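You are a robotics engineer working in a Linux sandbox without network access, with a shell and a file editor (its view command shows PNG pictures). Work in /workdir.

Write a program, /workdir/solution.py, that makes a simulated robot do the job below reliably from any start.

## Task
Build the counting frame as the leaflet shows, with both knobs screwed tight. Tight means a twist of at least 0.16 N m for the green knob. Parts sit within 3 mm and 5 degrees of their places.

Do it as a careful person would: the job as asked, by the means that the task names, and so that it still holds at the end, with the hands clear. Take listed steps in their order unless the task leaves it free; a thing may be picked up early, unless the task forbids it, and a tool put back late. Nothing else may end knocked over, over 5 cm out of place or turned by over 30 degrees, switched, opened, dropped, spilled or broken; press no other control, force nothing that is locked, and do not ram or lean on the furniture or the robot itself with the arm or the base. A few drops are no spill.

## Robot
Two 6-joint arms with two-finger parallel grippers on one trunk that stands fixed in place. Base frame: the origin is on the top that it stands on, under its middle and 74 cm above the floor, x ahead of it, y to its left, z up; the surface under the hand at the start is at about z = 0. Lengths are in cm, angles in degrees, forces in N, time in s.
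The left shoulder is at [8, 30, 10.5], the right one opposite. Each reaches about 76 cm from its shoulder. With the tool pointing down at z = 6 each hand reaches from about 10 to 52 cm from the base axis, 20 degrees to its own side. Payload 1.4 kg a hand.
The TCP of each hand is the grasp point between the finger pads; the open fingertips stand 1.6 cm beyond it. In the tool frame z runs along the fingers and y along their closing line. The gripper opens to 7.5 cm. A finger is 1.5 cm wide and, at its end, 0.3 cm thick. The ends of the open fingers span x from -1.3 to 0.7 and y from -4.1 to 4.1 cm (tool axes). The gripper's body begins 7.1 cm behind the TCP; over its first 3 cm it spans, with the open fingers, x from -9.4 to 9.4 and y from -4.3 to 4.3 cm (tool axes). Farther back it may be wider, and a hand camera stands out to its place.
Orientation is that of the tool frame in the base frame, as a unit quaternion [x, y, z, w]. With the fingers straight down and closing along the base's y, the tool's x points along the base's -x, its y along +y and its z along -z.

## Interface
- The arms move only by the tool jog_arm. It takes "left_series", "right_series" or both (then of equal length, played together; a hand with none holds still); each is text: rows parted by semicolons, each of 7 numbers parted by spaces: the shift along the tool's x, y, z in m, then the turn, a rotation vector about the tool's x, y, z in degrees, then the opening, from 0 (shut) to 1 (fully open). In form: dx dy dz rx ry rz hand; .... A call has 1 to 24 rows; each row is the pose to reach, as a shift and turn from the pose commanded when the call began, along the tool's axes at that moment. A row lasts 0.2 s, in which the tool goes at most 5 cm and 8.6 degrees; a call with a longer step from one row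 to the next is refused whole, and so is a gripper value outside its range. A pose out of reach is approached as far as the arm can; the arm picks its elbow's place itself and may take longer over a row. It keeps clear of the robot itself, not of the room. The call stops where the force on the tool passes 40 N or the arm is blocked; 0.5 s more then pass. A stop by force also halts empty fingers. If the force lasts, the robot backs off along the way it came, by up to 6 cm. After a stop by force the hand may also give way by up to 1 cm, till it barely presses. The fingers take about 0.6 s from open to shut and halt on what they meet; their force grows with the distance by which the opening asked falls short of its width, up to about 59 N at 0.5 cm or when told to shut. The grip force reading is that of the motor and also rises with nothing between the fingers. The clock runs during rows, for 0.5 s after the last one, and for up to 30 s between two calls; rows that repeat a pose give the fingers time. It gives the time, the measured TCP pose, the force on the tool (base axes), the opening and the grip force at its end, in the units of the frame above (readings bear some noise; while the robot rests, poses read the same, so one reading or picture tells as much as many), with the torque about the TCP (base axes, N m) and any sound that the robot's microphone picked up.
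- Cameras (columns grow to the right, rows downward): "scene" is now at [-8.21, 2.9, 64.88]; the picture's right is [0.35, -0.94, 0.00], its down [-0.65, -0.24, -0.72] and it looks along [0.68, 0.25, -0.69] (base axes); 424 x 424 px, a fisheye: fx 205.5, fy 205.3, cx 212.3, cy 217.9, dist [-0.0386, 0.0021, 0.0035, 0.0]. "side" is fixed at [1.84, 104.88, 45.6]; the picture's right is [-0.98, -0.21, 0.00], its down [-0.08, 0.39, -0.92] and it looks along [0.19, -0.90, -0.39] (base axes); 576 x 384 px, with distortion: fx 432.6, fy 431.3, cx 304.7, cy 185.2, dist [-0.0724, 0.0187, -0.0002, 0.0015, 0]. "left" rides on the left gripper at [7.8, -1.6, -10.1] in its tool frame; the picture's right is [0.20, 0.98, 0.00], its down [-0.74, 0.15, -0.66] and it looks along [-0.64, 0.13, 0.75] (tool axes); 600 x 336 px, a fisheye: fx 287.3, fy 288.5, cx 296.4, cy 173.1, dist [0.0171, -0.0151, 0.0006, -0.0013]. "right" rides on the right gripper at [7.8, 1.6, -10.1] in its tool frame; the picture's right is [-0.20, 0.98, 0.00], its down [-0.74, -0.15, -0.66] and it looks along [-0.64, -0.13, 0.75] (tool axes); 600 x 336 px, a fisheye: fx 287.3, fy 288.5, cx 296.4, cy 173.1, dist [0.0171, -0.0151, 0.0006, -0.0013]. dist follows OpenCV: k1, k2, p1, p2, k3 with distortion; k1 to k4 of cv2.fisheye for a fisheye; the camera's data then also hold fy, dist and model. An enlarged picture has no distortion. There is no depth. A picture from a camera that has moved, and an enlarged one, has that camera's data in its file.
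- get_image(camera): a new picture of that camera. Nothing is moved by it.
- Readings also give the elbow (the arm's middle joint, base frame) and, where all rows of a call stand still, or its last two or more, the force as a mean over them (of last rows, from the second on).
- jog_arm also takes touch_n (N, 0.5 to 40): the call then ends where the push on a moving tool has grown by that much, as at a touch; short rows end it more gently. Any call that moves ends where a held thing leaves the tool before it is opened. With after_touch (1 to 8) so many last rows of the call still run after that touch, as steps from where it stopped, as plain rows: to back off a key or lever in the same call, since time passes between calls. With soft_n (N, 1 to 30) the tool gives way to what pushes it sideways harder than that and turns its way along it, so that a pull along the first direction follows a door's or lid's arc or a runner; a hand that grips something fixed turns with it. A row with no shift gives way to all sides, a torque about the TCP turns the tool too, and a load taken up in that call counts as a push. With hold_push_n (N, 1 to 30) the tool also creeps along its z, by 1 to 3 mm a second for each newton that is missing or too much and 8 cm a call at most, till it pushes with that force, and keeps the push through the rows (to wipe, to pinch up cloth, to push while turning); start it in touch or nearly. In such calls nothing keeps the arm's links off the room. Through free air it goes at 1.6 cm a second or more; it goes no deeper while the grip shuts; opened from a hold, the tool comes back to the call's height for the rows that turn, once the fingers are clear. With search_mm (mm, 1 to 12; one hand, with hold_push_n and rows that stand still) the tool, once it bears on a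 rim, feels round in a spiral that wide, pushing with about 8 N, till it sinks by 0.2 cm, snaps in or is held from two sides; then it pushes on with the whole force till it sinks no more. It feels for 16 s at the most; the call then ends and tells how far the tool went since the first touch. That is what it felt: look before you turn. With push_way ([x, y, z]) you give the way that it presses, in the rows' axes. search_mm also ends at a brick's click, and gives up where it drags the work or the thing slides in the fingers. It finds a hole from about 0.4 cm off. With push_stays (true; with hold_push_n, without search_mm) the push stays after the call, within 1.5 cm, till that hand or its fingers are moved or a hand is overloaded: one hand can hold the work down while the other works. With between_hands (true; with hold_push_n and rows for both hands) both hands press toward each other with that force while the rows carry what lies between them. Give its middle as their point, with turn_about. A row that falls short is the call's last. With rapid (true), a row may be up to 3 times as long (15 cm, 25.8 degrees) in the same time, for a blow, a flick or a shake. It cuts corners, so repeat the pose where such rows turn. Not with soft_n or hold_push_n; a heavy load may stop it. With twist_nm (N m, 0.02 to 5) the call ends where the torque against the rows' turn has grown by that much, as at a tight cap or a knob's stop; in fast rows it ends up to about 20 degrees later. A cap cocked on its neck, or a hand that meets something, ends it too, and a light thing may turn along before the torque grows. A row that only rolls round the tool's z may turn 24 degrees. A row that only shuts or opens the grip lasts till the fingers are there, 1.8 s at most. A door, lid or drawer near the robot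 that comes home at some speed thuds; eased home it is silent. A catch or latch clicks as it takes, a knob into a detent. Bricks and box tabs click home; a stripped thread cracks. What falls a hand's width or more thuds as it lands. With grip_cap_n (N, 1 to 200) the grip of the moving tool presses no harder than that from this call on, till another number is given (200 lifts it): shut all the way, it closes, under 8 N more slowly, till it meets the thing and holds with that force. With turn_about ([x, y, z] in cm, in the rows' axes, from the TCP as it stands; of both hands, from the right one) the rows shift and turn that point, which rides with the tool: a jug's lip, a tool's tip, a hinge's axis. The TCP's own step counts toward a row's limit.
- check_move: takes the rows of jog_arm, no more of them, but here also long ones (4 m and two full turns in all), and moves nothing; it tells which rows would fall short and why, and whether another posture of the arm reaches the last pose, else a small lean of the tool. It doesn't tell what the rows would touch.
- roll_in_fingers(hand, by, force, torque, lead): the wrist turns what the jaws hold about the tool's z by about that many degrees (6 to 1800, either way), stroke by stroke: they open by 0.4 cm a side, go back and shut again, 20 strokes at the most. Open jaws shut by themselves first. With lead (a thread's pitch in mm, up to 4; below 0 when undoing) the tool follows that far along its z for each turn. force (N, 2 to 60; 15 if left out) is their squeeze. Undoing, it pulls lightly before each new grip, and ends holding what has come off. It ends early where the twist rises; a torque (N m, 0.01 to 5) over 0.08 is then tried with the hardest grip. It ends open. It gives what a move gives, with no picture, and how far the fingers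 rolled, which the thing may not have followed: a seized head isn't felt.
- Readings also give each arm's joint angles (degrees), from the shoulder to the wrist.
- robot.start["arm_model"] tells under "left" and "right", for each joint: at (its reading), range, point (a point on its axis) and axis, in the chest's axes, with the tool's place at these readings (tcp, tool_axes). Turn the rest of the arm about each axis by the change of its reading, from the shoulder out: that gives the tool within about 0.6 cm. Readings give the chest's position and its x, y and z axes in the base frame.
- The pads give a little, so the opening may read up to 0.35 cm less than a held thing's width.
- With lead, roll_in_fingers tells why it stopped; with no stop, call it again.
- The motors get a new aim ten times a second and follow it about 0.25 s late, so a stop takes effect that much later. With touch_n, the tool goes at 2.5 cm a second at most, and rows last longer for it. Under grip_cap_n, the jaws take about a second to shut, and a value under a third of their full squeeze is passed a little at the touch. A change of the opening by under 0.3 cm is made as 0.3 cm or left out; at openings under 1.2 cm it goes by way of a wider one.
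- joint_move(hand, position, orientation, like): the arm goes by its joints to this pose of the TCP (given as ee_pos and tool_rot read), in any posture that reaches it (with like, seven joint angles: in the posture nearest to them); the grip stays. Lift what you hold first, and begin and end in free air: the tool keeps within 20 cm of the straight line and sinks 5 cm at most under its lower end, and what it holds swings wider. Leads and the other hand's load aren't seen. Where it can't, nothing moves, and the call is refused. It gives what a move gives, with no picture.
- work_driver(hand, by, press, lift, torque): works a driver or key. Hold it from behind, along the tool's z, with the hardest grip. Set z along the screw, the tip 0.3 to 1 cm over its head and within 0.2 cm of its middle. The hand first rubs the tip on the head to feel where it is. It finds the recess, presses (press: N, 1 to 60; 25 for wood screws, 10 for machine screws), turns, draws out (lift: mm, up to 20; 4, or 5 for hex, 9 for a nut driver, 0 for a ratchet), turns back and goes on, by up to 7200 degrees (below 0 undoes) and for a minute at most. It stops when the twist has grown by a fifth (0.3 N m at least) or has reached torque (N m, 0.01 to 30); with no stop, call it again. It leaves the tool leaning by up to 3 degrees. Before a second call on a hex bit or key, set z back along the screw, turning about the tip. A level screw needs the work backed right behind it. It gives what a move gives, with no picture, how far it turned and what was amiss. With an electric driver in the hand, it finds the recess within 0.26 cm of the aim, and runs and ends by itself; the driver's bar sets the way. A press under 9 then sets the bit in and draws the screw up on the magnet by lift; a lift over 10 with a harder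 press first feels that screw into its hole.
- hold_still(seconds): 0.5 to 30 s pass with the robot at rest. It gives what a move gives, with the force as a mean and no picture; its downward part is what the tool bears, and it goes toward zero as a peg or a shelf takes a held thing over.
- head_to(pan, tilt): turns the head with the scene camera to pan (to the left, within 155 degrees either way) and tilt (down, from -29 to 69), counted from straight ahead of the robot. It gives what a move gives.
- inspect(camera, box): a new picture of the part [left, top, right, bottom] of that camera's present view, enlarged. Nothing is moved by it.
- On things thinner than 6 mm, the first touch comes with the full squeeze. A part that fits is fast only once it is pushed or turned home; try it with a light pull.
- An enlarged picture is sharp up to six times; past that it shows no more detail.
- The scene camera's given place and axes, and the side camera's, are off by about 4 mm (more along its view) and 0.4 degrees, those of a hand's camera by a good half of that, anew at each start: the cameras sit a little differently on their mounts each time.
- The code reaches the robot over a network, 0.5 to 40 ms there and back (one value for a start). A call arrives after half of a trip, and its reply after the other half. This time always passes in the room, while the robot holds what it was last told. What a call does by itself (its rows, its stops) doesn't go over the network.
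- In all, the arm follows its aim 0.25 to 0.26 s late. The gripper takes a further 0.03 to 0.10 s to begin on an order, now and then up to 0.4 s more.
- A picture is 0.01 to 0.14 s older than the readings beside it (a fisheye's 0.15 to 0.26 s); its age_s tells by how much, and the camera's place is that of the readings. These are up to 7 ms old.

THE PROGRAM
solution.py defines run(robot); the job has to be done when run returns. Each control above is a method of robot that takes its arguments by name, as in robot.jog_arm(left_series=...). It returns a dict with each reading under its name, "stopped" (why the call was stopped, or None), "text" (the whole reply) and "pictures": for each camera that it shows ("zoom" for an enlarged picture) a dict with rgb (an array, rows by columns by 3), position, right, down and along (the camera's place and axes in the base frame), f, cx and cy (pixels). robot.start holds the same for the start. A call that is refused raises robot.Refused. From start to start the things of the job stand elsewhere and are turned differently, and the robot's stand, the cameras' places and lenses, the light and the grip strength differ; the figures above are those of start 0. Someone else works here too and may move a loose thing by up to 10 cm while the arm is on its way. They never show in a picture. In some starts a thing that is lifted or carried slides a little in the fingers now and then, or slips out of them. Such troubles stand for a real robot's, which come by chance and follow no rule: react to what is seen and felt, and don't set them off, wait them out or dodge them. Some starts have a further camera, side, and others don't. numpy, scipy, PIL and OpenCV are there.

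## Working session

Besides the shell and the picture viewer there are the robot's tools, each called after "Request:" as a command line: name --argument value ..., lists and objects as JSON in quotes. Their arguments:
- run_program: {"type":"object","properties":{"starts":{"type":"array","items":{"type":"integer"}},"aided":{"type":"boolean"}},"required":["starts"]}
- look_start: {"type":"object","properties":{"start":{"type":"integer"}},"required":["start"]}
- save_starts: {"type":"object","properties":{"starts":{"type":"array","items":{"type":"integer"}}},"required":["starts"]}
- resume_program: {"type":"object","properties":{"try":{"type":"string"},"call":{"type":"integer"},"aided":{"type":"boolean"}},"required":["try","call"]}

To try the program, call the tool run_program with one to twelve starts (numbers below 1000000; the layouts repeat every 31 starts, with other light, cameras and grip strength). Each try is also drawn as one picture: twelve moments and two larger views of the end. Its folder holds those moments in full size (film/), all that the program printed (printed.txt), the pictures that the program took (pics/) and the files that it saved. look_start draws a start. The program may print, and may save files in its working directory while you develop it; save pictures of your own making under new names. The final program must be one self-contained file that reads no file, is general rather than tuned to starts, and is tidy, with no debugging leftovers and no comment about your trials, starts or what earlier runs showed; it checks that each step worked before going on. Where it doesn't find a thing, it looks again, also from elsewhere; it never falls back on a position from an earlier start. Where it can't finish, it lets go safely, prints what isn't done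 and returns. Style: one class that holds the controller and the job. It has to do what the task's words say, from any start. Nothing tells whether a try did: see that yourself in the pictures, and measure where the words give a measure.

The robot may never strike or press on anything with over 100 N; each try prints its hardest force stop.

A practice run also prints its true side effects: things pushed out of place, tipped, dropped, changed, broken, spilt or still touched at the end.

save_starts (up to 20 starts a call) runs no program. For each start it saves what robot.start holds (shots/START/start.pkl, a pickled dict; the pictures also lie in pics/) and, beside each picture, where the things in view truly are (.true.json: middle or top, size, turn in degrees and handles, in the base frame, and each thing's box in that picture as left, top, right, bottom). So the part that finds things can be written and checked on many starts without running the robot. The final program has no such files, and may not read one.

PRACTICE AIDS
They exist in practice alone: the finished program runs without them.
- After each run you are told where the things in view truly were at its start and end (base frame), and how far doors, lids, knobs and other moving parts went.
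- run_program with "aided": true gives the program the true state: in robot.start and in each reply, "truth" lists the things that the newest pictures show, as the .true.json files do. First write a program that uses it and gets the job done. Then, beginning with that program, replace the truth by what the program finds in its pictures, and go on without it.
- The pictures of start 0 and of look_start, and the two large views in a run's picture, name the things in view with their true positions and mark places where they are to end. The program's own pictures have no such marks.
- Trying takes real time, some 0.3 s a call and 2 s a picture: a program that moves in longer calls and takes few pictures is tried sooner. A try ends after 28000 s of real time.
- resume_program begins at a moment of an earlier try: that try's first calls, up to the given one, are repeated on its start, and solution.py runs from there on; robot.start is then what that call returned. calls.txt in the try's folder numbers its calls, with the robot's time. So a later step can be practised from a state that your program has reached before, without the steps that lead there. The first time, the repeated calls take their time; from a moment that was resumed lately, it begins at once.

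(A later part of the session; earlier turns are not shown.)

```bash
cd /workdir; sed -n '/== start_knob(.knob., -9.8/,$p' runs/045_start136/log.txt | cut -c1-240 | grep -v "^     " | grep -v " see scene" | head -64; cat kin0/a.txt kin0/b.txt | wc -l; cat kin0/a.txt kin0/b.txt | grep -c built
```

```text
== start_knob('knob', -9.8, 19.3) real 1314: call 591 t=973.3
APPROACH right knob 2 [17.89 -3.1   1.89] tilt 43
  [593] travel left  [-140.   14.   63.   81.   90.    1.] 3.5
  [595] travel right [ 0.19 -0.   -0.03] rot [-0.3 -0.2  0.1] [ 77. -27. 148.  18. 108.  26.] 4.7
  [596] confirm right ('knob 2',) 0.68/29 | 0.68/29 [ 0. -0.  0.] 
  [597] glide [-0.19 -0.11 -0.2 ] rot [-0.2  0.1  0.3] F [-3.5, 0.5, 2.9]
  [598] confirm right ('knob 2',) 0.66/33 | 0.68/33 [-0. -0.  0.] 
  [599] glide [-0.08 -0.19 -0.21] rot [-0.5  0.1  0.3] F [-2.9, -0.4, 2.8]
  [600] nod short -0.08 F [0.0, 4.7, -0.1] knob 2: true [18.4, -2.6, 1.2] yaw -173.0 tilt 0 | est-true [0.03 0.08 0.  ] lean 0.0
  [600] at knob 2: true [18.4, -2.6, 1.2] yaw -173.0 tilt 0 | est-true [0.03 0.08 0.  ] lean 0.0
  [601] see right f287 base:0.19/190 [-0.01  0.   -0.  ] knob 2:0.62/36 [-0. -0.  0.]
  [603] glide [-0.03 -0.1  -0.36] rot [-0.8  0.3  0.3] F [-1.2, 0.2, -5.1]
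  [604] confirm right ('knob 2',) 0.68/27 | 0.71/27 [-0.02  0.09  0.  ] 
  [604] taken: width 2.64 grip [-0.27 -0.02  1.07] knob 2: true [18.3, -2.7, 4.1] yaw -174.0 tilt 1 | est-true [0.05 0.23 0.01] lean 0.8
  [606] travel right [ 0.28 -0.26 -0.02] rot [-0.3 -0.8 -0.1] [ 74.  32.  46.  67.  62. -31.] 6.0
  [607] confirm right ('knob 2', 'base') 0.65/27 0.36/11 | 0.69/27 0.36/11 | 0.65/27 0.39/11 [ 0.33 -0.03 -0.07] [-0.14  0.03  0.  ] 
  [608] confirm scene ('knob 2', 'base') 0.51/8 0.64/262 + 0.65/27 0.36/11 | 0.69/4 0.64/257 + 0.66/28 0.35/11 | 0.68/4 0.64/257 + 0.60/28 0.36/11 | 0.51/8 0.64/262 + 0.65/27 0.36/11 | 0.51/8 0.64/262 + 0.65/27 0.36/11 [ 0.5  -0.09 -0.08] [
  [613] settle x4 0.08 -> 0.05
  [616] confirm right ['knob 2'] 0.61/27 + 0.60/83 + 0.43/11 [-0.16 -0.   -0.1 ] 
  [621] settle x4 0.18 -> 0.11
  [624] confirm right ['knob 2'] 0.62/27 + 0.56/83 + 0.43/12 [-0.05 -0.02 -0.02] 
  [628] settle x4 0.16 -> 0.55
  [631] confirm right ['knob 2'] 0.55/27 + 0.57/86 + 0.38/10 [ 0.31  0.04 -0.21] 
  [636] settle x4 0.54 -> 0.67
  [639] confirm right ['knob 2'] 0.52/27 + 0.54/86 + 0.32/10 [ 0.23  0.04 -0.17] 
Setback: the right hand does not line up.
  [640] glide [-0.04 -0.48 -1.45] rot [-3.4  0.8 -0.1] F [-2.7, -8.0, -8.8]
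  [643] travel right  [-64.  -1.  61.  83.  89.   4.] 39.4
  [652] shows scene red 1 [ 0. 12.]
  [654] travel left  [ 19. -15.  68.  77.  84. -93.] 7.8
  [655] see left f287 base:0.51/76 [-0.  0. -0.]
  [656] see left f287 base:0.51/76 [-0. -0. -0.]
  [658] travel left  [-140.   15.   61.   82.   91.    1.] 6.7
  [660] travel left  [-24.  -9.  87.  77.  63. 102.] 5.8
  [661] see left f287 
  [662] see left f287 
  [664] travel left  [-140.   15.   62.   82.   91.    1.] 4.7
  [666] travel left  [-16. -24.  91.  74.  94.  65.] 4.5
  [667] see left f287 
  [668] see left f287 
  [670] travel left  [-140.   14.   62.   82.   90.    1.] 4.4
SURVEY wanting ['red', 'blue']
== thread_bead('red', -5.0, 4.1) real 1557: call 670 t=1142.5
Setback: a part is missing.
  [672] travel right [0.03 0.5  0.29] rot [1.1 0.  0.2] [ 73. -20. 145.  12. 104.  24.] 7.1
  [673] confirm right ('knob 2',) 0.40/28 | 0.45/28 [0.   0.04 0.05] 
  [674] glide [-0.08  0.38  0.34] rot [1.1 0.  0.2] F [1.1, -3.3, 4.3]
  [676] glide [0.07 0.61 0.17] rot [0.9 0.3 0.2] F [1.0, 0.4, -3.8]
  [677] see right f287 base:0.40/69 [-0.04 -0.11  0.  ] knob 2:0.67/30 [0.47 0.82 0.03] rod 1:0.10/36
  [680] travel right  [-139.   15.   61.   79.   89.    3.] 5.0
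  [688] shows scene rod 1 [ 0.06 26.  ]
  [691] travel left  [ 36. -12.  89.  74.  94. -98.] 5.1
  [692] see left f287 base:0.49/93 [ 0.  0. -0.]
  [693] see left f287 base:0.48/93 [ 0. -0. -0.]
  [696] travel left  [-140.   15.   62.   82.   90.    1.] 4.8
  [698] travel right  [ 13. -17.  85.  71.  79. -70.] 3.7
  [699] see right f287 base:0.66/36 [-0.  0.  0.] knob 2:0.91/12 [ 0.01 -0.    0.  ]
  [700] see right f287 
  [700] see right f287 base:0.69/36 [0.   0.01 0.  ] knob 2:0.89/12 [0. 0. 0.]
  [702] travel right  [-139.   14.   61.   79.   89.    3.] 3.8
  [704] travel left  [  4. -16.  90.  72.  99.  95.] 3.4
  [705] see left f287 
  [706] see left f287 
  [708] travel left  [-140.   14.   62.   82.   90.    1.] 3.9
111
111
```

View /workdir/runs/045_start136/film.png

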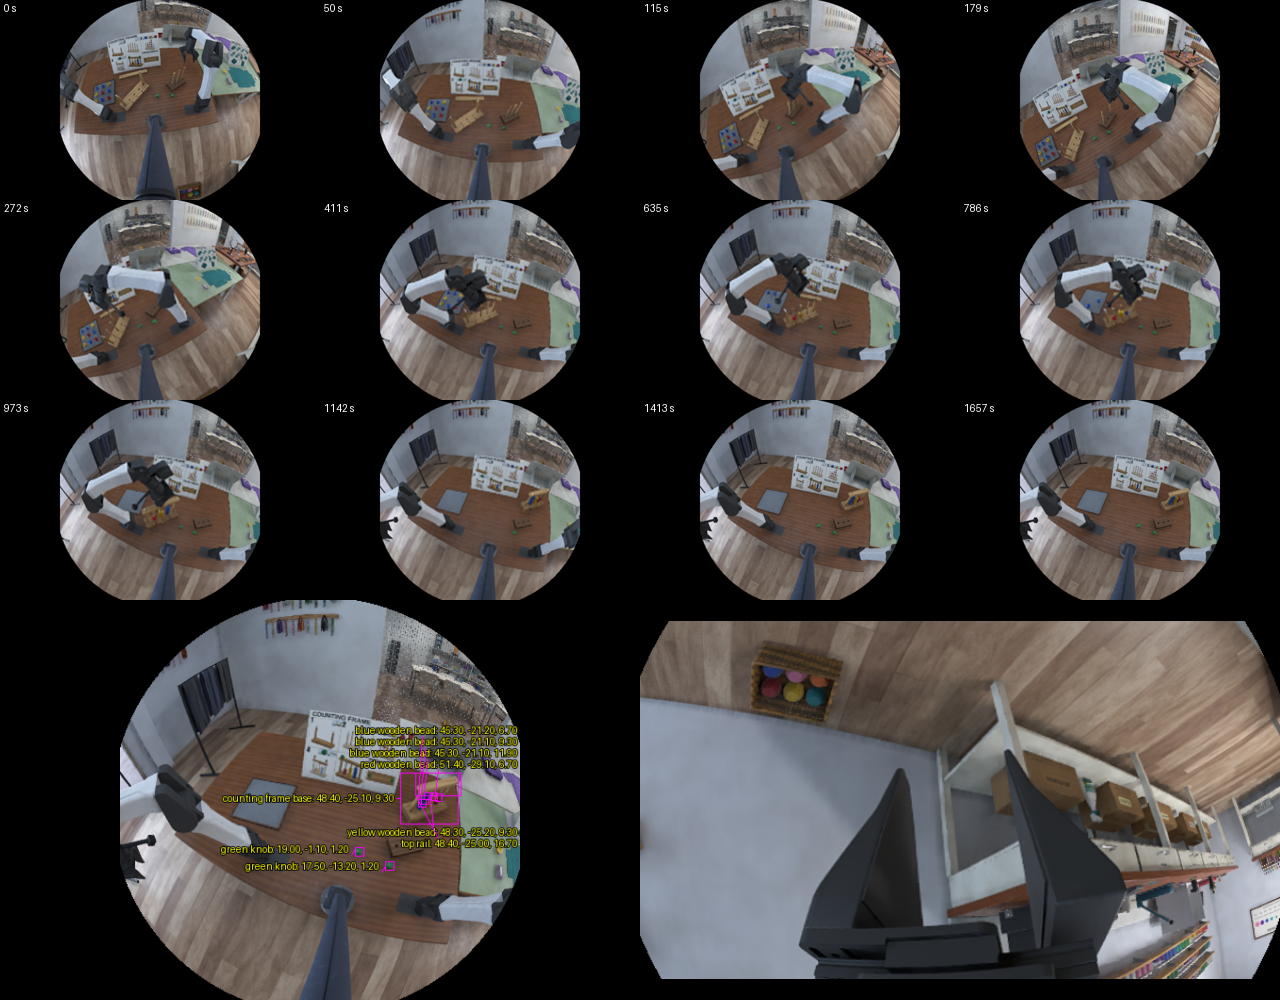

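```bash
cd /workdir; ls; wc -l src/*; ps aux | grep -c kin.py; tail -n 3 kin0/a.txt kin0/b.txt; nproc
```

```text
__pycache__
ana.py
build.sh
core.py
core_b.py
core_c.py
core_d.py
core_e.py
core_f.py
core_g.py
core_old.py
dev.py
ed.py
fallback_031.py
fallback_044.py
final.sh
harness.py
kin.py
kin0
layouts.py
mont.py
pics
runs
shots
solution.py
src
start0
stub_dev.py
stub_force.py
sw.sh
t1.py
t10.py
t11.py
t12.py
t13.py
t14.py
t15.py
t16.py
t17.py
t18.py
t19.py
t2.py
t20.py
t21.py
t22_knob.py
t23.py
t24.py
t25.py
t26.py
t27.py
t28.py
t3.py
t30.py
t31.py
t32.py
t33.py
t34.py
t35.py
t36.py
t37.py
t38.py
t39.py
t4.py
t40.py
t41.py
t42.py
t43.py
t44.py
t45.py
t46.py
t47.py
t48.py
t49.py
t5.py
t50.py
t51.py
t52.py
t53.py
t54.py
t55.py
t56.py
t57.py
t58.py
t59.py
t6.py
t60.py
t61.py
t62.py
t63.py
t64.py
t65.py
t66.py
t67.py
t68.py
t69.py
t7.py
t70.py
t71.py
t72.py
t8.py
t9.py
vis0.py
   258 src/a_head.py
   231 src/b_state.py
   156 src/c_motion.py
   350 src/d_vision.py
   141 src/e_plan.py
   309 src/f_handle.py
   218 src/g_survey.py
   318 src/h_job.py
  1981 total
3
==> kin0/a.txt <==
59 [21.4  6. ] 140 32s The counting frame is built. | 
60 [26.1 18.4] 42 21s down rail | The counting frame is built. | 
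61 [ 22.7 -12.3] 103 22s The counting frame is built. | 

==> kin0/b.txt <==
130 [29.7 12.3] -174 19s The counting frame is built. | 
131 [25.3 24.7] 177 58s shift left [ 0. -4.] 15 | The counting frame is built. | 
132 [27.6  6.3] -65 19s The counting frame is built. | 
2
```

```bash
cd /workdir; cat src/h_job.py
```

```text
    # ---- The steps -----------------------------------------------------------------------

    def on_base(self, x, z):
        return self.where('base') @ pose([x, 0, z])

    def seat(self, hand, x, z):
        """Lets go of the held part, which is now on the base. Returns its name."""
        name = self.arms[hand]['held']
        self.release(hand)
        self.put_on_base(name, self.things[name]['kind'], x, z)
        self.loosen('base', CREEP)
        return name

    def leave(self, hand, name):
        """Backs off from a part and makes sure that it is in its place."""
        self.back_off(hand)
        if not self.shows(self.picture(hand), name) and not self.shows(self.head_view(self.corners('base')), name):
            raise RuntimeError(f'the {name} is not seen in its place')

    def share_rods(self, holes):
        """The least cost of taking the loose rods to some holes, and the rod that then goes to the first."""
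        takes = {rod: self.options('rod', self.where(rod), rod)[1] for rod in self.loose('rod')}
        puts = [self.options('rod', self.on_base(x, HOLE_FLOOR))[1] for x in holes]
        return min((np.mean([min(self.cheapest('rod', takes[rod] + put)[1], 99) for rod, put in zip(order, puts)]), order[0])
                   for order in permutations(takes))

    def empty_holes(self):
        return [x for kind, x, _ in self.vacant() if kind == 'rod']

    def fit_rod(self, _, x, z):
        rods = self.loose('rod')
        if rods and not self.carrying():
            rods = [self.share_rods(self.empty_holes())[1]]
        hand = self.fetch(rods, self.options('rod', self.on_base(x, z))[1])
        self.slide_in(hand, lambda: self.on_base(x, PLATE_TOP), [[0, 0, 0]])
        self.leave(hand, self.seat(hand, x, z))

    def thread_bead(self, colour, x, z):
        rod = self.fitted('rod', x=x)[0]

        def on_top():
            return pose(carry(self.where(rod), [0, 0, ROD_LENGTH + BEAD_HEIGHT / 2]))

        hand = self.fetch(self.loose(colour), self.options(colour, pose(-THREADED * UP) @ on_top())[1])
        self.slide_in(hand, on_top, [[0, 0, -BEAD_HEIGHT / 2]])
        self.loosen(rod, HANDLING['rod']['play'])
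        self.leave(hand, self.seat(hand, x, z))

    def fit_rail(self, _, x, z):
        hand = self.fetch(self.loose('rail'), self.options('rail', self.on_base(x, z))[1])
        self.slide_in(hand, lambda: self.on_base(x, STUD_TOP), [[-POST_X, 0, 0], [POST_X, 0, 0]])
        self.leave(hand, self.seat(hand, x, z))

    def swing(self, hand, point, grip, azimuths, **options):
        """Turns the hand about the vertical through a point."""
        self.follow(hand, self.solve(hand, upright(point, azimuths) @ grip)[0], **options)

    def start_knob(self, _, x, z):
        hand = self.fetch(self.loose('knob'), self.arc_costs(self.on_base(x, KNOB_SEATED)[:3, 3]))
        name = self.arms[hand]['held']
        grip = inverse(self.things[name]['pose'])
        grip = upright([0, 0, 0], 90 - heading(grip[:3, 1])) @ grip
        azimuths = self.arc(hand, self.on_base(x, z)[:3, 3], grip)

        def touching():
            return self.on_base(x, STUD_TOP + KNOB_HEIGHT / 2)

        def screw_on(angle, lever):
            self.nod(hand, angle + 0.4 / lever)
            point = touching()[:3, 3]
            self.swing(hand, point - 0.5 * UP, grip, azimuths[3:], push=3)
            self.watch(hand, name, 'base')
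            offset = self.where(name)[:3, 3] - point
            if offset[2] < -0.28 and np.hypot(*offset[:2]) < 0.6:
                return True
            self.swing(hand, point + 0.5 * UP, grip, np.append(azimuths[-1], azimuths[::-1]))      # and farther back
            return False

        plan = upright(touching()[:3, 3], azimuths[2]) @ grip if len(azimuths) > 8 else None
        self.enter(hand, touching, plan, [[0, 0, -KNOB_HEIGHT / 2]], screw_on)
        point = self.where(name)[:3, 3]
        self.swing(hand, point, grip, azimuths[-1:])
        self.seat(hand, x, point[2])
        self.turned[x] = azimuths[2] - azimuths[-1]
        self.swing(hand, point, grip, azimuths[:len(azimuths) // 2:-1])
        self.leave(hand, name)

    def wind(self, hand, x, grip, azimuths, home, idle):
        """Turns the gripped knob through one stroke, or till it is tight. Returns the azimuth at which it has ended.

        The hand bears down, so that the table holds the base, and toward the knob's home, so that it does not creep off.
        Near the seat it goes in steps and reads the twist after each, against the readings in idle, to which it adds.
        """
        name = self.fitted('knob', x=x)[0]
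        point, azimuth = self.where(name)[:3, 3], azimuths[0]
        pivot = point + np.clip(home - point, -0.7, 0.7) * [1, 1, 0]
        while x not in self.tight and azimuth > azimuths[-1] + 5:
            free = THREAD_ANGLE - 70 - self.turned[x]
            angle = min(azimuth - azimuths[-1], 9 if idle[-1] > np.median(idle) + 0.08 else max(free, 18))
            part = azimuth - np.linspace(0, angle, int(angle / 6.5) + 2)[1:]
            try:
                self.swing(hand, pivot, grip, part, **(dict(push=6, twist_nm=0.4) if angle > 25 else dict(push=10)))
            except RuntimeError:
                self.turned[x] = max(self.turned[x], THREAD_ANGLE - 70)     # it may have met its seat
                raise
            azimuth, self.turned[x] = part[-1], self.turned[x] + angle
            idle.append(self.reading[hand + '_torque'][2])
            if idle[-1] > np.median(idle) + TIGHT and idle[-2] > np.median(idle) + TIGHT / 2:
                self.tight.add(x)
        self.swing(hand, point, grip, [azimuth])
        self.set_opening(hand, HANDLING['knob']['opening'])
        sunk = THREAD_PITCH * (azimuths[0] - azimuth) / 360
        self.things[name]['pose'] = pose([x, 0, max(self.things[name]['pose'][2, 3] - sunk, KNOB_SEATED)])
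        self.loosen(name, [0, 0, 0.02, 0, 0, 0])
        return azimuth

    def tighten(self, x):
        name = self.fitted('knob', x=x)[0]

        def centre():
            return self.where(name)[:3, 3]

        def swing_to(goal):
            self.swing(hand, centre(), grip, np.linspace(azimuth, goal, int(abs(goal - azimuth) / 7.5) + 2)[1:], ease=True)
            self.watch(hand, 'base')

        (side, choice), cost = self.cheapest('knob', 5 * self.arc_costs(centre(), name))
        if not np.isfinite(cost):
            raise RuntimeError(f'no hand can turn the {name}')
        hand, grip = HANDS[side], HANDLING['knob']['grips'][choice]
        azimuths = self.arc(hand, centre(), grip, name)
        azimuth, idle = np.median(azimuths), [0.12] * 3
        self.approach(hand, name, upright(centre(), azimuth) @ grip)
        home = centre()
        while x not in self.tight and self.turned[x] < 1.6 * THREAD_ANGLE:
            azimuths = self.arc(hand, centre(), grip, name)
            if len(azimuths) < 7:
                raise RuntimeError(f'the {hand} hand has no room to turn the {name}')
            swing_to(azimuths[0])
            self.true_up(hand, upright(centre(), azimuths[0]) @ grip, 0.3)
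            self.shut(hand, name)
            azimuth = self.wind(hand, x, grip, azimuths, home, idle)
            self.setbacks = 0
        swing_to(np.median(azimuths))
        self.back_off(hand)
        if x not in self.tight:
            raise RuntimeError(f'the {name} does not get tight')

    # ---- The job -------------------------------------------------------------------------

    def steps_left(self):
        """What is still to be done, in order: a description, a method and its arguments for each step."""
        methods = dict(rod=self.fit_rod, rail=self.fit_rail, knob=self.start_knob)
        return ([(f'a {kind} bead' if kind in COLOURS else f'a {kind}', methods.get(kind, self.thread_bead), kind, x, z)
                 for kind, x, z in self.vacant()]
                + [('tightening a knob', self.tighten, x) for x in self.turned if x not in self.tight])

    def toil(self):
        """The cost of the hardest fitting still to come, with the base where it stands."""
        def costs():
            for x in set(self.turned) - self.tight:
                yield self.cheapest('knob', self.arc_costs(self.on_base(x, KNOB_SEATED)[:3, 3], *self.fitted('knob', x=x)))[1]
            if not self.fitted('rail'):
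                yield self.cheapest('rail', self.options('rail', self.on_base(0, POST_TOP))[1])[1]
            for colour, count, x in ROWS:
                if len(self.fitted(colour)) < count:
                    yield self.cheapest(colour, self.options(colour, self.on_base(x, HOLE_FLOOR + ROD_LENGTH - 0.4))[1])[1]
            if self.empty_holes() and self.loose('rod'):
                yield self.share_rods(self.empty_holes())[0]

        worst = 0
        for cost in costs():
            worst = max(worst, cost)
            if worst > 20:
                break
        return worst

    def better_place(self, handle):
        """Poses on a way for the base to a nearby place that suits the arms, with the hand and the grip to take it there.

        There are none if its present place will do, or if no better one is found.
        """
        here, start = self.toil(), self.where('base')
        if here < 4:
            return None
        moves = lattice(range(-12, 13, 2), range(-12, 13, 2), range(-45, 46, 15))
        parts, spins = np.linspace(0, 1, 9)[:, None], upright([0, 0, 0], np.array(HANDLING[handle]['spins'], float))
        grips = (inverse(start) @ self.where(handle) @ spins[:, None] @ HANDLING[handle]['grips']).reshape(-1, 4, 4)
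        best, tried = (here - 0.7, None), 0
        for dx, dy, yaw in moves[np.argsort(np.linalg.norm(moves * [1, 1, 0.2], axis=1))]:
            frames = pose(start[:3, 3] + parts * [dx, dy, 0], turn(parts * yaw * UP) @ start[:3, :3])
            gaps = self.room('base', frames)
            if gaps[-1] < 1.5 or gaps.min() < min(gaps[0], 1.2) - 0.2:
                continue
            self.things['base']['pose'] = frames[-1]
            toil = self.toil()
            self.things['base']['pose'] = start
            if toil < best[0]:
                rows = np.concatenate([frames[::2] @ grips[:, None], start @ grips[:, None] @ pose([0, 0, -4.5])], 1)
                costs = np.array([self.rate(hand, rows, HANDLING[handle]['opening'], ('base', handle)) for hand in HANDS])
                if np.isfinite(costs.min()):
                    side, choice = np.unravel_index(costs.argmin(), costs.shape)
                    best = (toil, (frames, HANDS[side], grips[choice]))
            tried += 1
            if best[0] < 2.3 + tried / 100 or tried > 200:
                break
        return best[1]

    def shift_base(self, handle, frames, hand, grip):
        """Takes the base through some poses by its rail or a post. It is slid, or carried once the knobs hold it together."""
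        self.approach(hand, handle, frames[0] @ grip)
        self.shut(hand, handle)
        grip = inverse(self.where('base')) @ self.where(hand)
        height, weight = (1.5, FRAME_WEIGHT) if len(self.fitted('knob')) == 2 else (0, 0)
        way = pose(height * UP) @ frames @ inverse(frames[0]) @ self.where(hand)
        corners = [self.true_angles(hand), *self.solve(hand, way, self.true_angles(hand))[0]]
        self.follow(hand, self.subdivide(hand, corners, 0.8), push=-weight)
        frame = self.where(hand) @ inverse(grip)
        self.put('base', 'base', upright([*frame[:2, 3], 0], heading(frame[:3, 0])), [0.5, 0.5, 0, 0, 0, 3])
        self.glide(hand, self.where('base') @ grip, 0.3)
        self.withdraw(hand)

    def rise(self, hand):
        """Lifts a hand straight up from among the things, leaning it outward as far as the wrist needs."""
        frame = self.where(hand)
        outward = np.cross(unit((frame[:3, 3] - self.arms[hand]['points'][0]) * [1, 1, 0]), UP)
        for height, tilt in ((18, 10), (24, 24)):
            self.glide(hand, pose([*frame[:2, 3], height], turn(tilt * outward) @ frame[:3, :3]), 1.5)

    def withdraw(self, hand):
        """Gets a hand clear of what it was working on. It keeps a part that it carries, unless that is on the base."""
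        arm = self.arms[hand]
        if np.abs(self.true_angles(hand) - PARKED).max() < 10:
            return
        if arm['engaged']:
            self.release(hand)
        if not arm['held'] and arm['opening'] < 1:
            self.set_opening(hand, min(self.width(hand) + 2, FULL_OPENING))
        for goal in (pose(LIFT * UP) @ self.where(hand), self.where(hand) @ pose([0, 0, -3]))[::1 if arm['held'] else -1]:
            if self.solve(hand, goal, self.true_angles(hand))[1][0] > -2:
                self.glide(hand, goal)
                return

    def take_stock(self):
        """Draws the hands back, looks at everything anew, and moves the base if it stands badly for the arms.

        After repeated setbacks, a held part is put back first.
        """
        for hand, arm in self.arms.items():
            self.withdraw(hand)
            if arm['held'] and self.setbacks > (2 if self.load(hand)[0] == 'rod' else 1):
                self.put_back(hand)
        self.survey()
        for _ in range(3):
            handle = 'rail' if self.fitted('rail') else 'base'
            plan = None if self.carrying() else self.better_place(handle)
            if plan is None:
                break
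            self.shift_base(handle, *plan)
            self.survey()

    def attempt(self, action, *arguments):
        """Does something and tells whether it has worked."""
        try:
            action(*arguments)
            return True
        except (RuntimeError, np.linalg.LinAlgError, self.robot.Refused) as trouble:
            print(f'Setback: {trouble}.')
            return False

    def work(self):
        """Takes the steps in turn. It takes stock at first, after each setback and at the end."""
        surveyed = False
        for _ in range(60):
            if self.setbacks > 5:
                return
            if not surveyed:
                worked = surveyed = self.attempt(self.take_stock)
                if worked and not self.steps_left():
                    return
            else:
                worked = self.attempt(*self.steps_left()[0][1:])
                surveyed = worked and bool(self.steps_left())
                if worked:
                    self.setbacks = 0
            self.setbacks += not worked

    def calibrate(self, hand):
        """Parks a hand, and learns how its camera sits from the fingers' outlines before the backgrounds on the way."""
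        fingers, views = [hand + ' finger+', hand + ' finger-'], [self.picture(hand)]
        for move in (self.rise, self.park):
            self.attempt(move, hand)
            views.append(self.picture(hand))
        before, best = self.snapshot(), (-1, None)
        for order in permutations(views):
            self.restore(before)
            score = sum(self.belief(*found) for view in order for found in self.track(view, fingers).values())
            if score > best[0]:
                best = (score, self.snapshot())
        self.restore(best[1])

    def build(self):
        try:
            for hand in HANDS:
                self.calibrate(hand)
            self.work()
        finally:
            self.finish()

    def finish(self):
        """Lets go of what is still held, takes the hands away and tells how the job stands."""
        for hand, arm in self.arms.items():
            self.attempt(self.withdraw, hand)
            if arm['held']:
                self.attempt(self.put_back, hand)
            self.attempt(self.park, hand)
        left = [description for description, *_ in self.steps_left()]
        print('Not done: ' + ', '.join(left) + '.' if left else 'The counting frame is built.')
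```

```bash
cd /workdir; cat src/f_handle.py
```

```text
    # ---- Choosing grips ------------------------------------------------------------------

    def rate(self, hand, poses, opening, ignore):
        """The cost of each row of tool poses, by reach, room and ease. Infinite where it cannot be done."""
        shoulder = self.arms[hand]['points'][0]
        offset = poses[:, 0, :3, 3] - shoulder
        roll = (heading(poses[:, 0, :3, 1]) - 90 - heading(offset) + 180) % 360 - 180
        costs = np.where((np.abs(roll) < 125) & (np.linalg.norm(offset, axis=1) < 70), (roll / 70) ** 2, np.inf)
        for snag in self.arms[hand]['snags']:
            costs += 4 * np.exp(-np.sum(((poses[:, 0] - snag) * [4, 4, 4, 0.25]) ** 2, axis=(1, 2)))
        margins, gaps = np.full(len(poses), 99.0), np.full(len(poses), 99.0)
        for column in range(poses.shape[1]):
            open_ = np.flatnonzero(np.isfinite(costs))
            if not len(open_):
                return costs
            angles, margin = self.solve(hand, poses[open_, column])
            margins[open_] = np.minimum(margins[open_], margin)
            gaps[open_] = np.minimum(gaps[open_], self.clearance(hand, angles, opening, None, ignore, alone=True))
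            costs[(margins < 0) | (gaps < 0.1)] = np.inf
        return costs + 2 * np.exp(-np.maximum(margins, 0) / 4) + 4 * np.exp(-np.maximum(gaps, 0) / 0.5)

    def holds(self, hand, kind, frame, grips, lift, name=None):
        """For each grip, the best tool pose that holds a part at a pose and lifts it from there, and its cost."""
        tools = frame @ upright([0, 0, 0], np.array(HANDLING[kind]['spins'], float)) @ grips[:, None]
        rows = np.stack([tools, pose(lift * UP) @ tools, tools @ pose([0, 0, -3])], 2)
        costs = self.rate(hand, rows.reshape(-1, 3, 4, 4), HANDLING[kind]['opening'], (name, 'table', 'tray'))
        costs = costs.reshape(tools.shape[:2])
        return tools[np.arange(len(tools)), costs.argmin(1)], costs.min(1)

    def options(self, kind, frame, name=None):
        """The tool poses and the costs, by hand and grip, of taking a named part from a pose, or of fitting any part there."""
        lift = LIFT if name else HANDLING[kind]['depth'] + HOVER + 0.6
        tools, costs = zip(*(self.holds(hand, kind, frame, HANDLING[kind]['grips'], lift, name) for hand in HANDS))
        return np.array(tools), np.array(costs)

    @staticmethod
    def cheapest(kind, costs):
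        """The hand and the grip that cost least, as an index, and that cost. Upright and central grips are liked."""
        grips = HANDLING[kind]['grips']
        tilts = np.degrees(np.arccos(-grips[:, 2, 2]))
        costs = costs + ((tilts - 14) / (14 if kind == 'rod' else 25)) ** 2 + 0.2 * np.abs(carry(grips, SEAT)[:, 0])
        index = np.unravel_index(costs.argmin(), costs.shape)
        return index, costs[index]

    def arc(self, hand, point, grip, name=None):
        """The longest clockwise run of azimuths through which a hand can turn a knob at a point."""
        azimuths = heading(point - self.arms[hand]['points'][0]) + np.arange(108, -109, -6)
        tools = upright(point, azimuths) @ grip
        rows = np.stack([tools, pose(HOVER * UP) @ tools], 1)
        free = np.flatnonzero(np.isfinite(self.rate(hand, rows, HANDLING['knob']['opening'], (name,))))
        return azimuths[max(np.split(free, np.flatnonzero(np.diff(free) > 1) + 1), key=len)]

    def arc_costs(self, point, name=None):
        """The costs of turning a knob at a point, by hand and grip. Close to the shoulder, a hand drags the base along."""
        radii = np.array([[np.linalg.norm((point - self.arms[hand]['points'][0])[:2])] for hand in HANDS])
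        sizes = np.array([[len(self.arc(hand, point, grip, name)) if grip[2, 2] > -0.95 and grip[0, 2] > 0 else 0
                           for grip in HANDLING['knob']['grips']] for hand in HANDS])
        return np.where(sizes > 10, (20 / np.maximum(sizes, 1)) ** 2 - 0.5 + np.maximum(20 - radii, 0) ** 2 / 3, np.inf)

    def room(self, name, frames):
        """How far a thing's footprint would be from all else on the table, at each of some poses."""
        part = SHAPES[self.things[name]['kind']][0]
        spans = [np.linspace(-half, half, int(half) + 2) for half in part['half'][:2]]
        points = carry(frames, lattice(*spans, [0])) * [1, 1, 0] + 0.2 * UP
        return np.min([self.distance(frame, solid_, points).min(1) for other, frame, solid_ in self.placed_solids()
                       if other != name and self.things[other]['parent'] is None], axis=0)

    def free_spots(self, name):
        """Poses on the bare table for a part, those handiest for both arms first."""
        kind = self.things[name]['kind']
        places = lattice(np.arange(12, 46, 3), np.arange(-39, 40, 3), [-SHAPES[kind][0]['points'][:, 2].min()])
        yaws = np.arange(0.0, 180, 20) if kind == 'rail' else np.zeros(1)
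        spots = upright(np.repeat(places, len(yaws), 0), np.tile(yaws, len(places)))
        radii = np.array([np.linalg.norm(spots[:, :2, 3] - self.arms[hand]['points'][0, :2], axis=1) for hand in HANDS])
        gaps = self.room(name, spots)
        order = np.argsort(np.hypot(*(radii - 30)) - 2 * np.minimum(gaps, 5) + 4 * self.random.random(len(spots)))
        return spots[order[gaps[order] > 1.5]]

    # ---- Handling ------------------------------------------------------------------------

    def park(self, hand):
        posture = WAITING if self.arms[hand]['held'] else PARKED
        if np.abs(self.true_angles(hand) - posture).max() > 10:
            self.travel(hand, posture)

    def poise(self, hand, aim, height, spots, within):
        """Lines the hand up at a height over a tool pose, so that the shoulder alone will lower it there.

        The pose is asked of aim after each look; spots are the points of the tool's frame that must be in line.
        Returns the shoulder's angle at that pose and the TCP's way for a degree of it.
        """
        for looks in range(5):
            posture = self.line(hand, aim(), 5)[-1]
            points = carry(self.where(hand), spots)
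            lever = np.linalg.norm(self.levers(hand, self.where(hand)[:3, 3])[1])
            raised = posture - SHOULDER * height / lever
            if looks and self.astray(hand, posture, points) < (1.5 * within if looks < 4 else 0.5):
                return posture[1], lever
            if looks == 4:
                raise RuntimeError(f'the {hand} hand does not line up')
            if not looks or np.abs(raised - self.true_angles(hand)).max() > 0.8:
                self.follow(hand, self.subdivide(hand, [self.true_angles(hand), raised], 0.8))
            self.settle(hand, posture, carry(self.where(hand), spots), within)
            self.peer(hand, carry(aim(), spots))

    def true_up(self, hand, goal, within):
        """Brings the fingers, which have come close to a tool pose, to within some distance of it."""
        posture, seat = self.line(hand, goal, 5)[-1], carry(goal, SEAT)
        lever = self.levers(hand, seat)[1]
        for _ in range(3):
            if self.astray(hand, posture, [seat]) > within:
                self.settle(hand, posture, [seat], 0.7 * within)
            short = (seat - carry(self.where(hand), SEAT)) @ unit(lever)
            if abs(short) > within:
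                self.nod(hand, self.true_angles(hand)[1] + short / np.linalg.norm(lever))
            miss = np.linalg.norm(carry(self.where(hand), SEAT) - seat)
            if miss < 0.45:
                break
        if miss > 0.75:
            raise RuntimeError(f'the {hand} hand does not get to {seat.round(1)}')

    def approach(self, hand, name, tool):
        """Sets the open fingers round a thing, with the tool at a pose that follows the thing's estimate."""
        kind = self.things[name]['kind']
        self.park(HANDS[hand == 'left'])
        self.arms[hand]['opening'] = HANDLING[kind]['opening']
        grip = inverse(self.where(name)) @ tool
        mark = 'base' if self.things[name]['parent'] == 'base' else name

        def aim(back):
            return self.where(name) @ grip @ pose(-back * UP)

        self.travel(hand, aim(4.5))
        self.watch(hand, mark)
        self.glide(hand, aim(2))
        self.watch(hand, mark)
        self.glide(hand, aim(0), 0.6)
        self.true_up(hand, aim(0), 0.18)

    def shut(self, hand, name):
        width = HANDLING[self.things[name]['kind']]['width']
        self.set_opening(hand, 0)
        if abs(self.width(hand) - width) > 0.15 + 0.1 * width:
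            raise RuntimeError(f'the {hand} hand has not got hold of the {name}')

    def take(self, hand, name, tool):
        """Grips a part with the tool at a pose, and lifts it."""
        kind = self.things[name]['kind']
        if kind == 'rod':
            self.loosen(name, [0.2, 0.2, 0, 1.5, 1.5, 0], self.where(name) @ pose(ROD_LENGTH / 2 * UP))
        self.approach(hand, name, tool)
        self.look(hand)
        self.shut(hand, name)
        self.arms[hand].update(held=name, origin=self.where(name))
        self.attach(name, hand)
        # The fingers centre what they shut on.
        seat = self.where(hand) @ pose(SEAT)
        spot = carry(inverse(self.where(name)), seat[:3, 3]) * UP
        self.loosen(name, [0.05, 0.5, 0.1, 2, 1, 2], seat)
        offsets = {'rod': ([0, 0, 0], [0, 0, -10]), 'rail': ([-10, 0, 0], [10, 0, 0], [0, 0, -5])}
        for offset in offsets.get(kind, ([0, 0, 0],)):
            self.pin(name, spot + offset, hand, [0, 0, 0], [FREE, 0.05 + 0.01 * np.linalg.norm(offset), FREE])
        if kind == 'rod':
            self.draw_out(hand, name)
        else:
            self.glide(hand, pose(LIFT * UP) @ self.where(hand), 0.6)
        self.watch(hand, name)

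    def draw_out(self, hand, name):
        """Lifts a gripped rod out of the holder. It is stood more upright first, since a leaning rod jams."""
        foot = self.arms[hand]['origin'][:3, 3]
        frame = self.where(name)
        tool = pose(foot, turn(0.7 * np.degrees(np.cross(frame[:3, 2], UP))) @ frame[:3, :3]) @ inverse(self.things[name]['pose'])
        self.glide(hand, tool, 0.2)
        self.glide(hand, pose(LIFT * UP) @ tool, 0.4)
        if self.rods_risen(self.picture(hand)):
            self.glide(hand, tool, 0.4)
            self.release(hand)
            raise RuntimeError(f'the {name} sticks in the holder')

    def rods_risen(self, view):
        """Tells whether the rods that should stand in the holder reach higher than they did."""
        camera, fits = self.where(view['eye'] + ' eye'), []
        for rod in self.loose('rod'):
            if self.things[rod]['parent'] is None:
                axis = carry(self.where(rod), np.outer(ROD_LENGTH + np.linspace(0.8, 1.8, 6), UP))
                across = unit(np.cross(axis[0] - camera[:3, 3], UP))
                pixels = self.project(view, camera, axis + np.linspace(-1.5, 1.5, 11)[:, None, None] * across)
                wood = self.sample(self.paint_map(view, 'wood'), pixels).mean(1)
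                fits.append(wood[3:-3].max() - wood[[0, -1]].max())
        return len(fits) > 0 and np.mean(fits) > 0.65

    def tool_for(self, hand, goal, plan):
        """The tool pose that gives the held part a pose; the part may turn about its z to suit the planned tool pose."""
        kind, local = self.load(hand)
        spin = heading(plan[:3, 1]) - heading((goal @ inverse(local))[:3, 1])
        return goal @ upright([0, 0, 0], 180 * round(spin / 180) if kind == 'rail' else spin) @ inverse(local)

    def best_put(self, hand, goal, height):
        """The best tool pose for lowering the held part to a pose from a height, or None."""
        kind, local = self.load(hand)
        tools, costs = self.holds(hand, kind, goal, inverse(local)[None], height)
        return tools[0] if np.isfinite(costs[0]) else None

    def release(self, hand):
        name = self.arms[hand]['held']
        self.attach(name, None)
        self.arms[hand].update(held=None, engaged=False)
        self.set_opening(hand, HANDLING[self.things[name]['kind']]['opening'])

    def back_off(self, hand):
        self.glide(hand, self.where(hand) @ pose([0, 0, -3]))

    def set_down(self, hand, spots):
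        """Stands the held part on the first of some spots that the hand can reach."""
        name = self.arms[hand]['held']
        for spot in spots[:60]:
            plan = self.best_put(hand, spot, LIFT)
            if plan is not None:
                break
        else:
            raise RuntimeError(f'there is no place to set the {name} down')
        self.travel(hand, pose(LIFT * UP) @ plan)
        self.watch(hand, name)
        self.glide(hand, self.tool_for(hand, pose(-0.1 * UP) @ spot, plan), 0.4)
        self.release(hand)
        frame = self.where(name)
        self.put(name, self.things[name]['kind'], upright([*frame[:2, 3], spot[2, 3]], heading(frame[:3, 0])),
                 [0.3, 0.3, 0.03, 0, 0, 1])
        self.back_off(hand)
        self.look(hand)

    def put_back(self, hand):
        """Stands the held part where it was taken from, or else on the bare table."""
        self.set_down(hand, [self.arms[hand]['origin'], *self.free_spots(self.arms[hand]['held'])])

    def fetch(self, names, put_costs):
        """Gets one of some like parts into a hand with a grip that suits its place. Returns that hand.

        The costs at the place are given by hand and grip. If no hand can do it all, the part goes by way of the table.
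        """
        if not names:
            raise RuntimeError('a part is missing')
        for hand, arm in self.arms.items():
            if arm['held'] in names:
                return hand
        kind = self.things[names[0]]['kind']
        put_costs = put_costs + self.setbacks * self.random.random(put_costs.shape)     # to try other grips
        takes = [self.options(kind, self.where(name), name) for name in names]
        choices = [self.cheapest(kind, costs + put_costs) for _, costs in takes]
        i = np.argmin([cost for _, cost in choices])
        index, cost = choices[i]
        if np.isfinite(cost):
            self.take(HANDS[index[0]], names[i], takes[i][0][index])
            return HANDS[index[0]]
        i = np.argmin([costs.min() for _, costs in takes])
        if kind != 'rod' and np.isfinite(put_costs.min() + takes[i][1].min()):
            for spot in self.free_spots(names[i])[:60]:
                between = self.options(kind, spot, names[i])[1]
                index, cost = self.cheapest(kind, takes[i][1] + between)
                if np.isfinite(cost) and self.cheapest(kind, between + put_costs)[1] < put_costs.min() + 3:
                    self.take(HANDS[index[0]], names[i], takes[i][0][index])
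                    self.set_down(HANDS[index[0]], [spot])
                    return self.fetch([names[i]], put_costs)
        raise RuntimeError(f'no hand can bring the {names[i]} to its place')

    def enter(self, hand, goal, plan, spots, press):
        """Sets the held part onto or into its mate, which it first touches at the pose that goal gives.

        From there press takes over, with what poise has returned, and tells whether the part has gone in.
        """
        name = self.arms[hand]['held']
        if plan is None:
            raise RuntimeError(f'the {hand} hand cannot bring the {name} to its place')
        offset = np.zeros(3)

        def aim():
            return pose(offset) @ self.tool_for(hand, goal(), plan)

        self.park(HANDS[hand == 'left'])
        self.travel(hand, pose(HOVER * UP) @ aim())
        self.watch(hand, name, 'base')
        # The hand's camera judges distance least well, so further tries lie nearer to it and farther from it.
        ahead = unit((self.where(hand + ' eye') - self.where(hand))[:3, 3] * [1, 1, 0])
        aside = np.cross(UP, ahead)
        for offset in (0 * ahead, 0 * ahead, 0.22 * ahead, -0.22 * ahead, 0.22 * aside, -0.22 * aside):
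            lowering = self.poise(hand, aim, 0.9, carry(self.things[name]['pose'], spots), 0.06)
            self.arms[hand]['engaged'] = self.load(hand)[0] in ('rail', 'knob')       # these may hold on to the base
            if press(*lowering):
                return
            self.glide(hand, pose((aim()[2, 3] + 1.2 - self.where(hand)[2, 3]) * UP) @ self.where(hand), 0.4)
            self.arms[hand]['engaged'] = False
            self.watch(hand, name, 'base')
        raise RuntimeError(f'the {name} does not go in')

    def slide_in(self, hand, goal, spots):
        """Enters the held part at the pose that goal gives, and lowers it from there by its depth."""
        name, depth = self.arms[hand]['held'], HANDLING[self.load(hand)[0]]['depth']
        plan = self.best_put(hand, pose(-depth * UP) @ goal(), depth + HOVER)

        def press(angle, lever):
            if all(way - self.nod(hand, angle + way / lever) < sunk for way, sunk in ((1.0, 0.4), (1.7, 0.55))):
                return False
            self.glide(hand, self.tool_for(hand, pose(-(depth + 0.2) * UP) @ goal(), plan), 0.3)
            self.peer(hand, carry(self.where(name), spots))
            return self.where(name)[2, 3] < goal()[2, 3] - depth + 0.45

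        self.enter(hand, goal, plan, spots, press)
```

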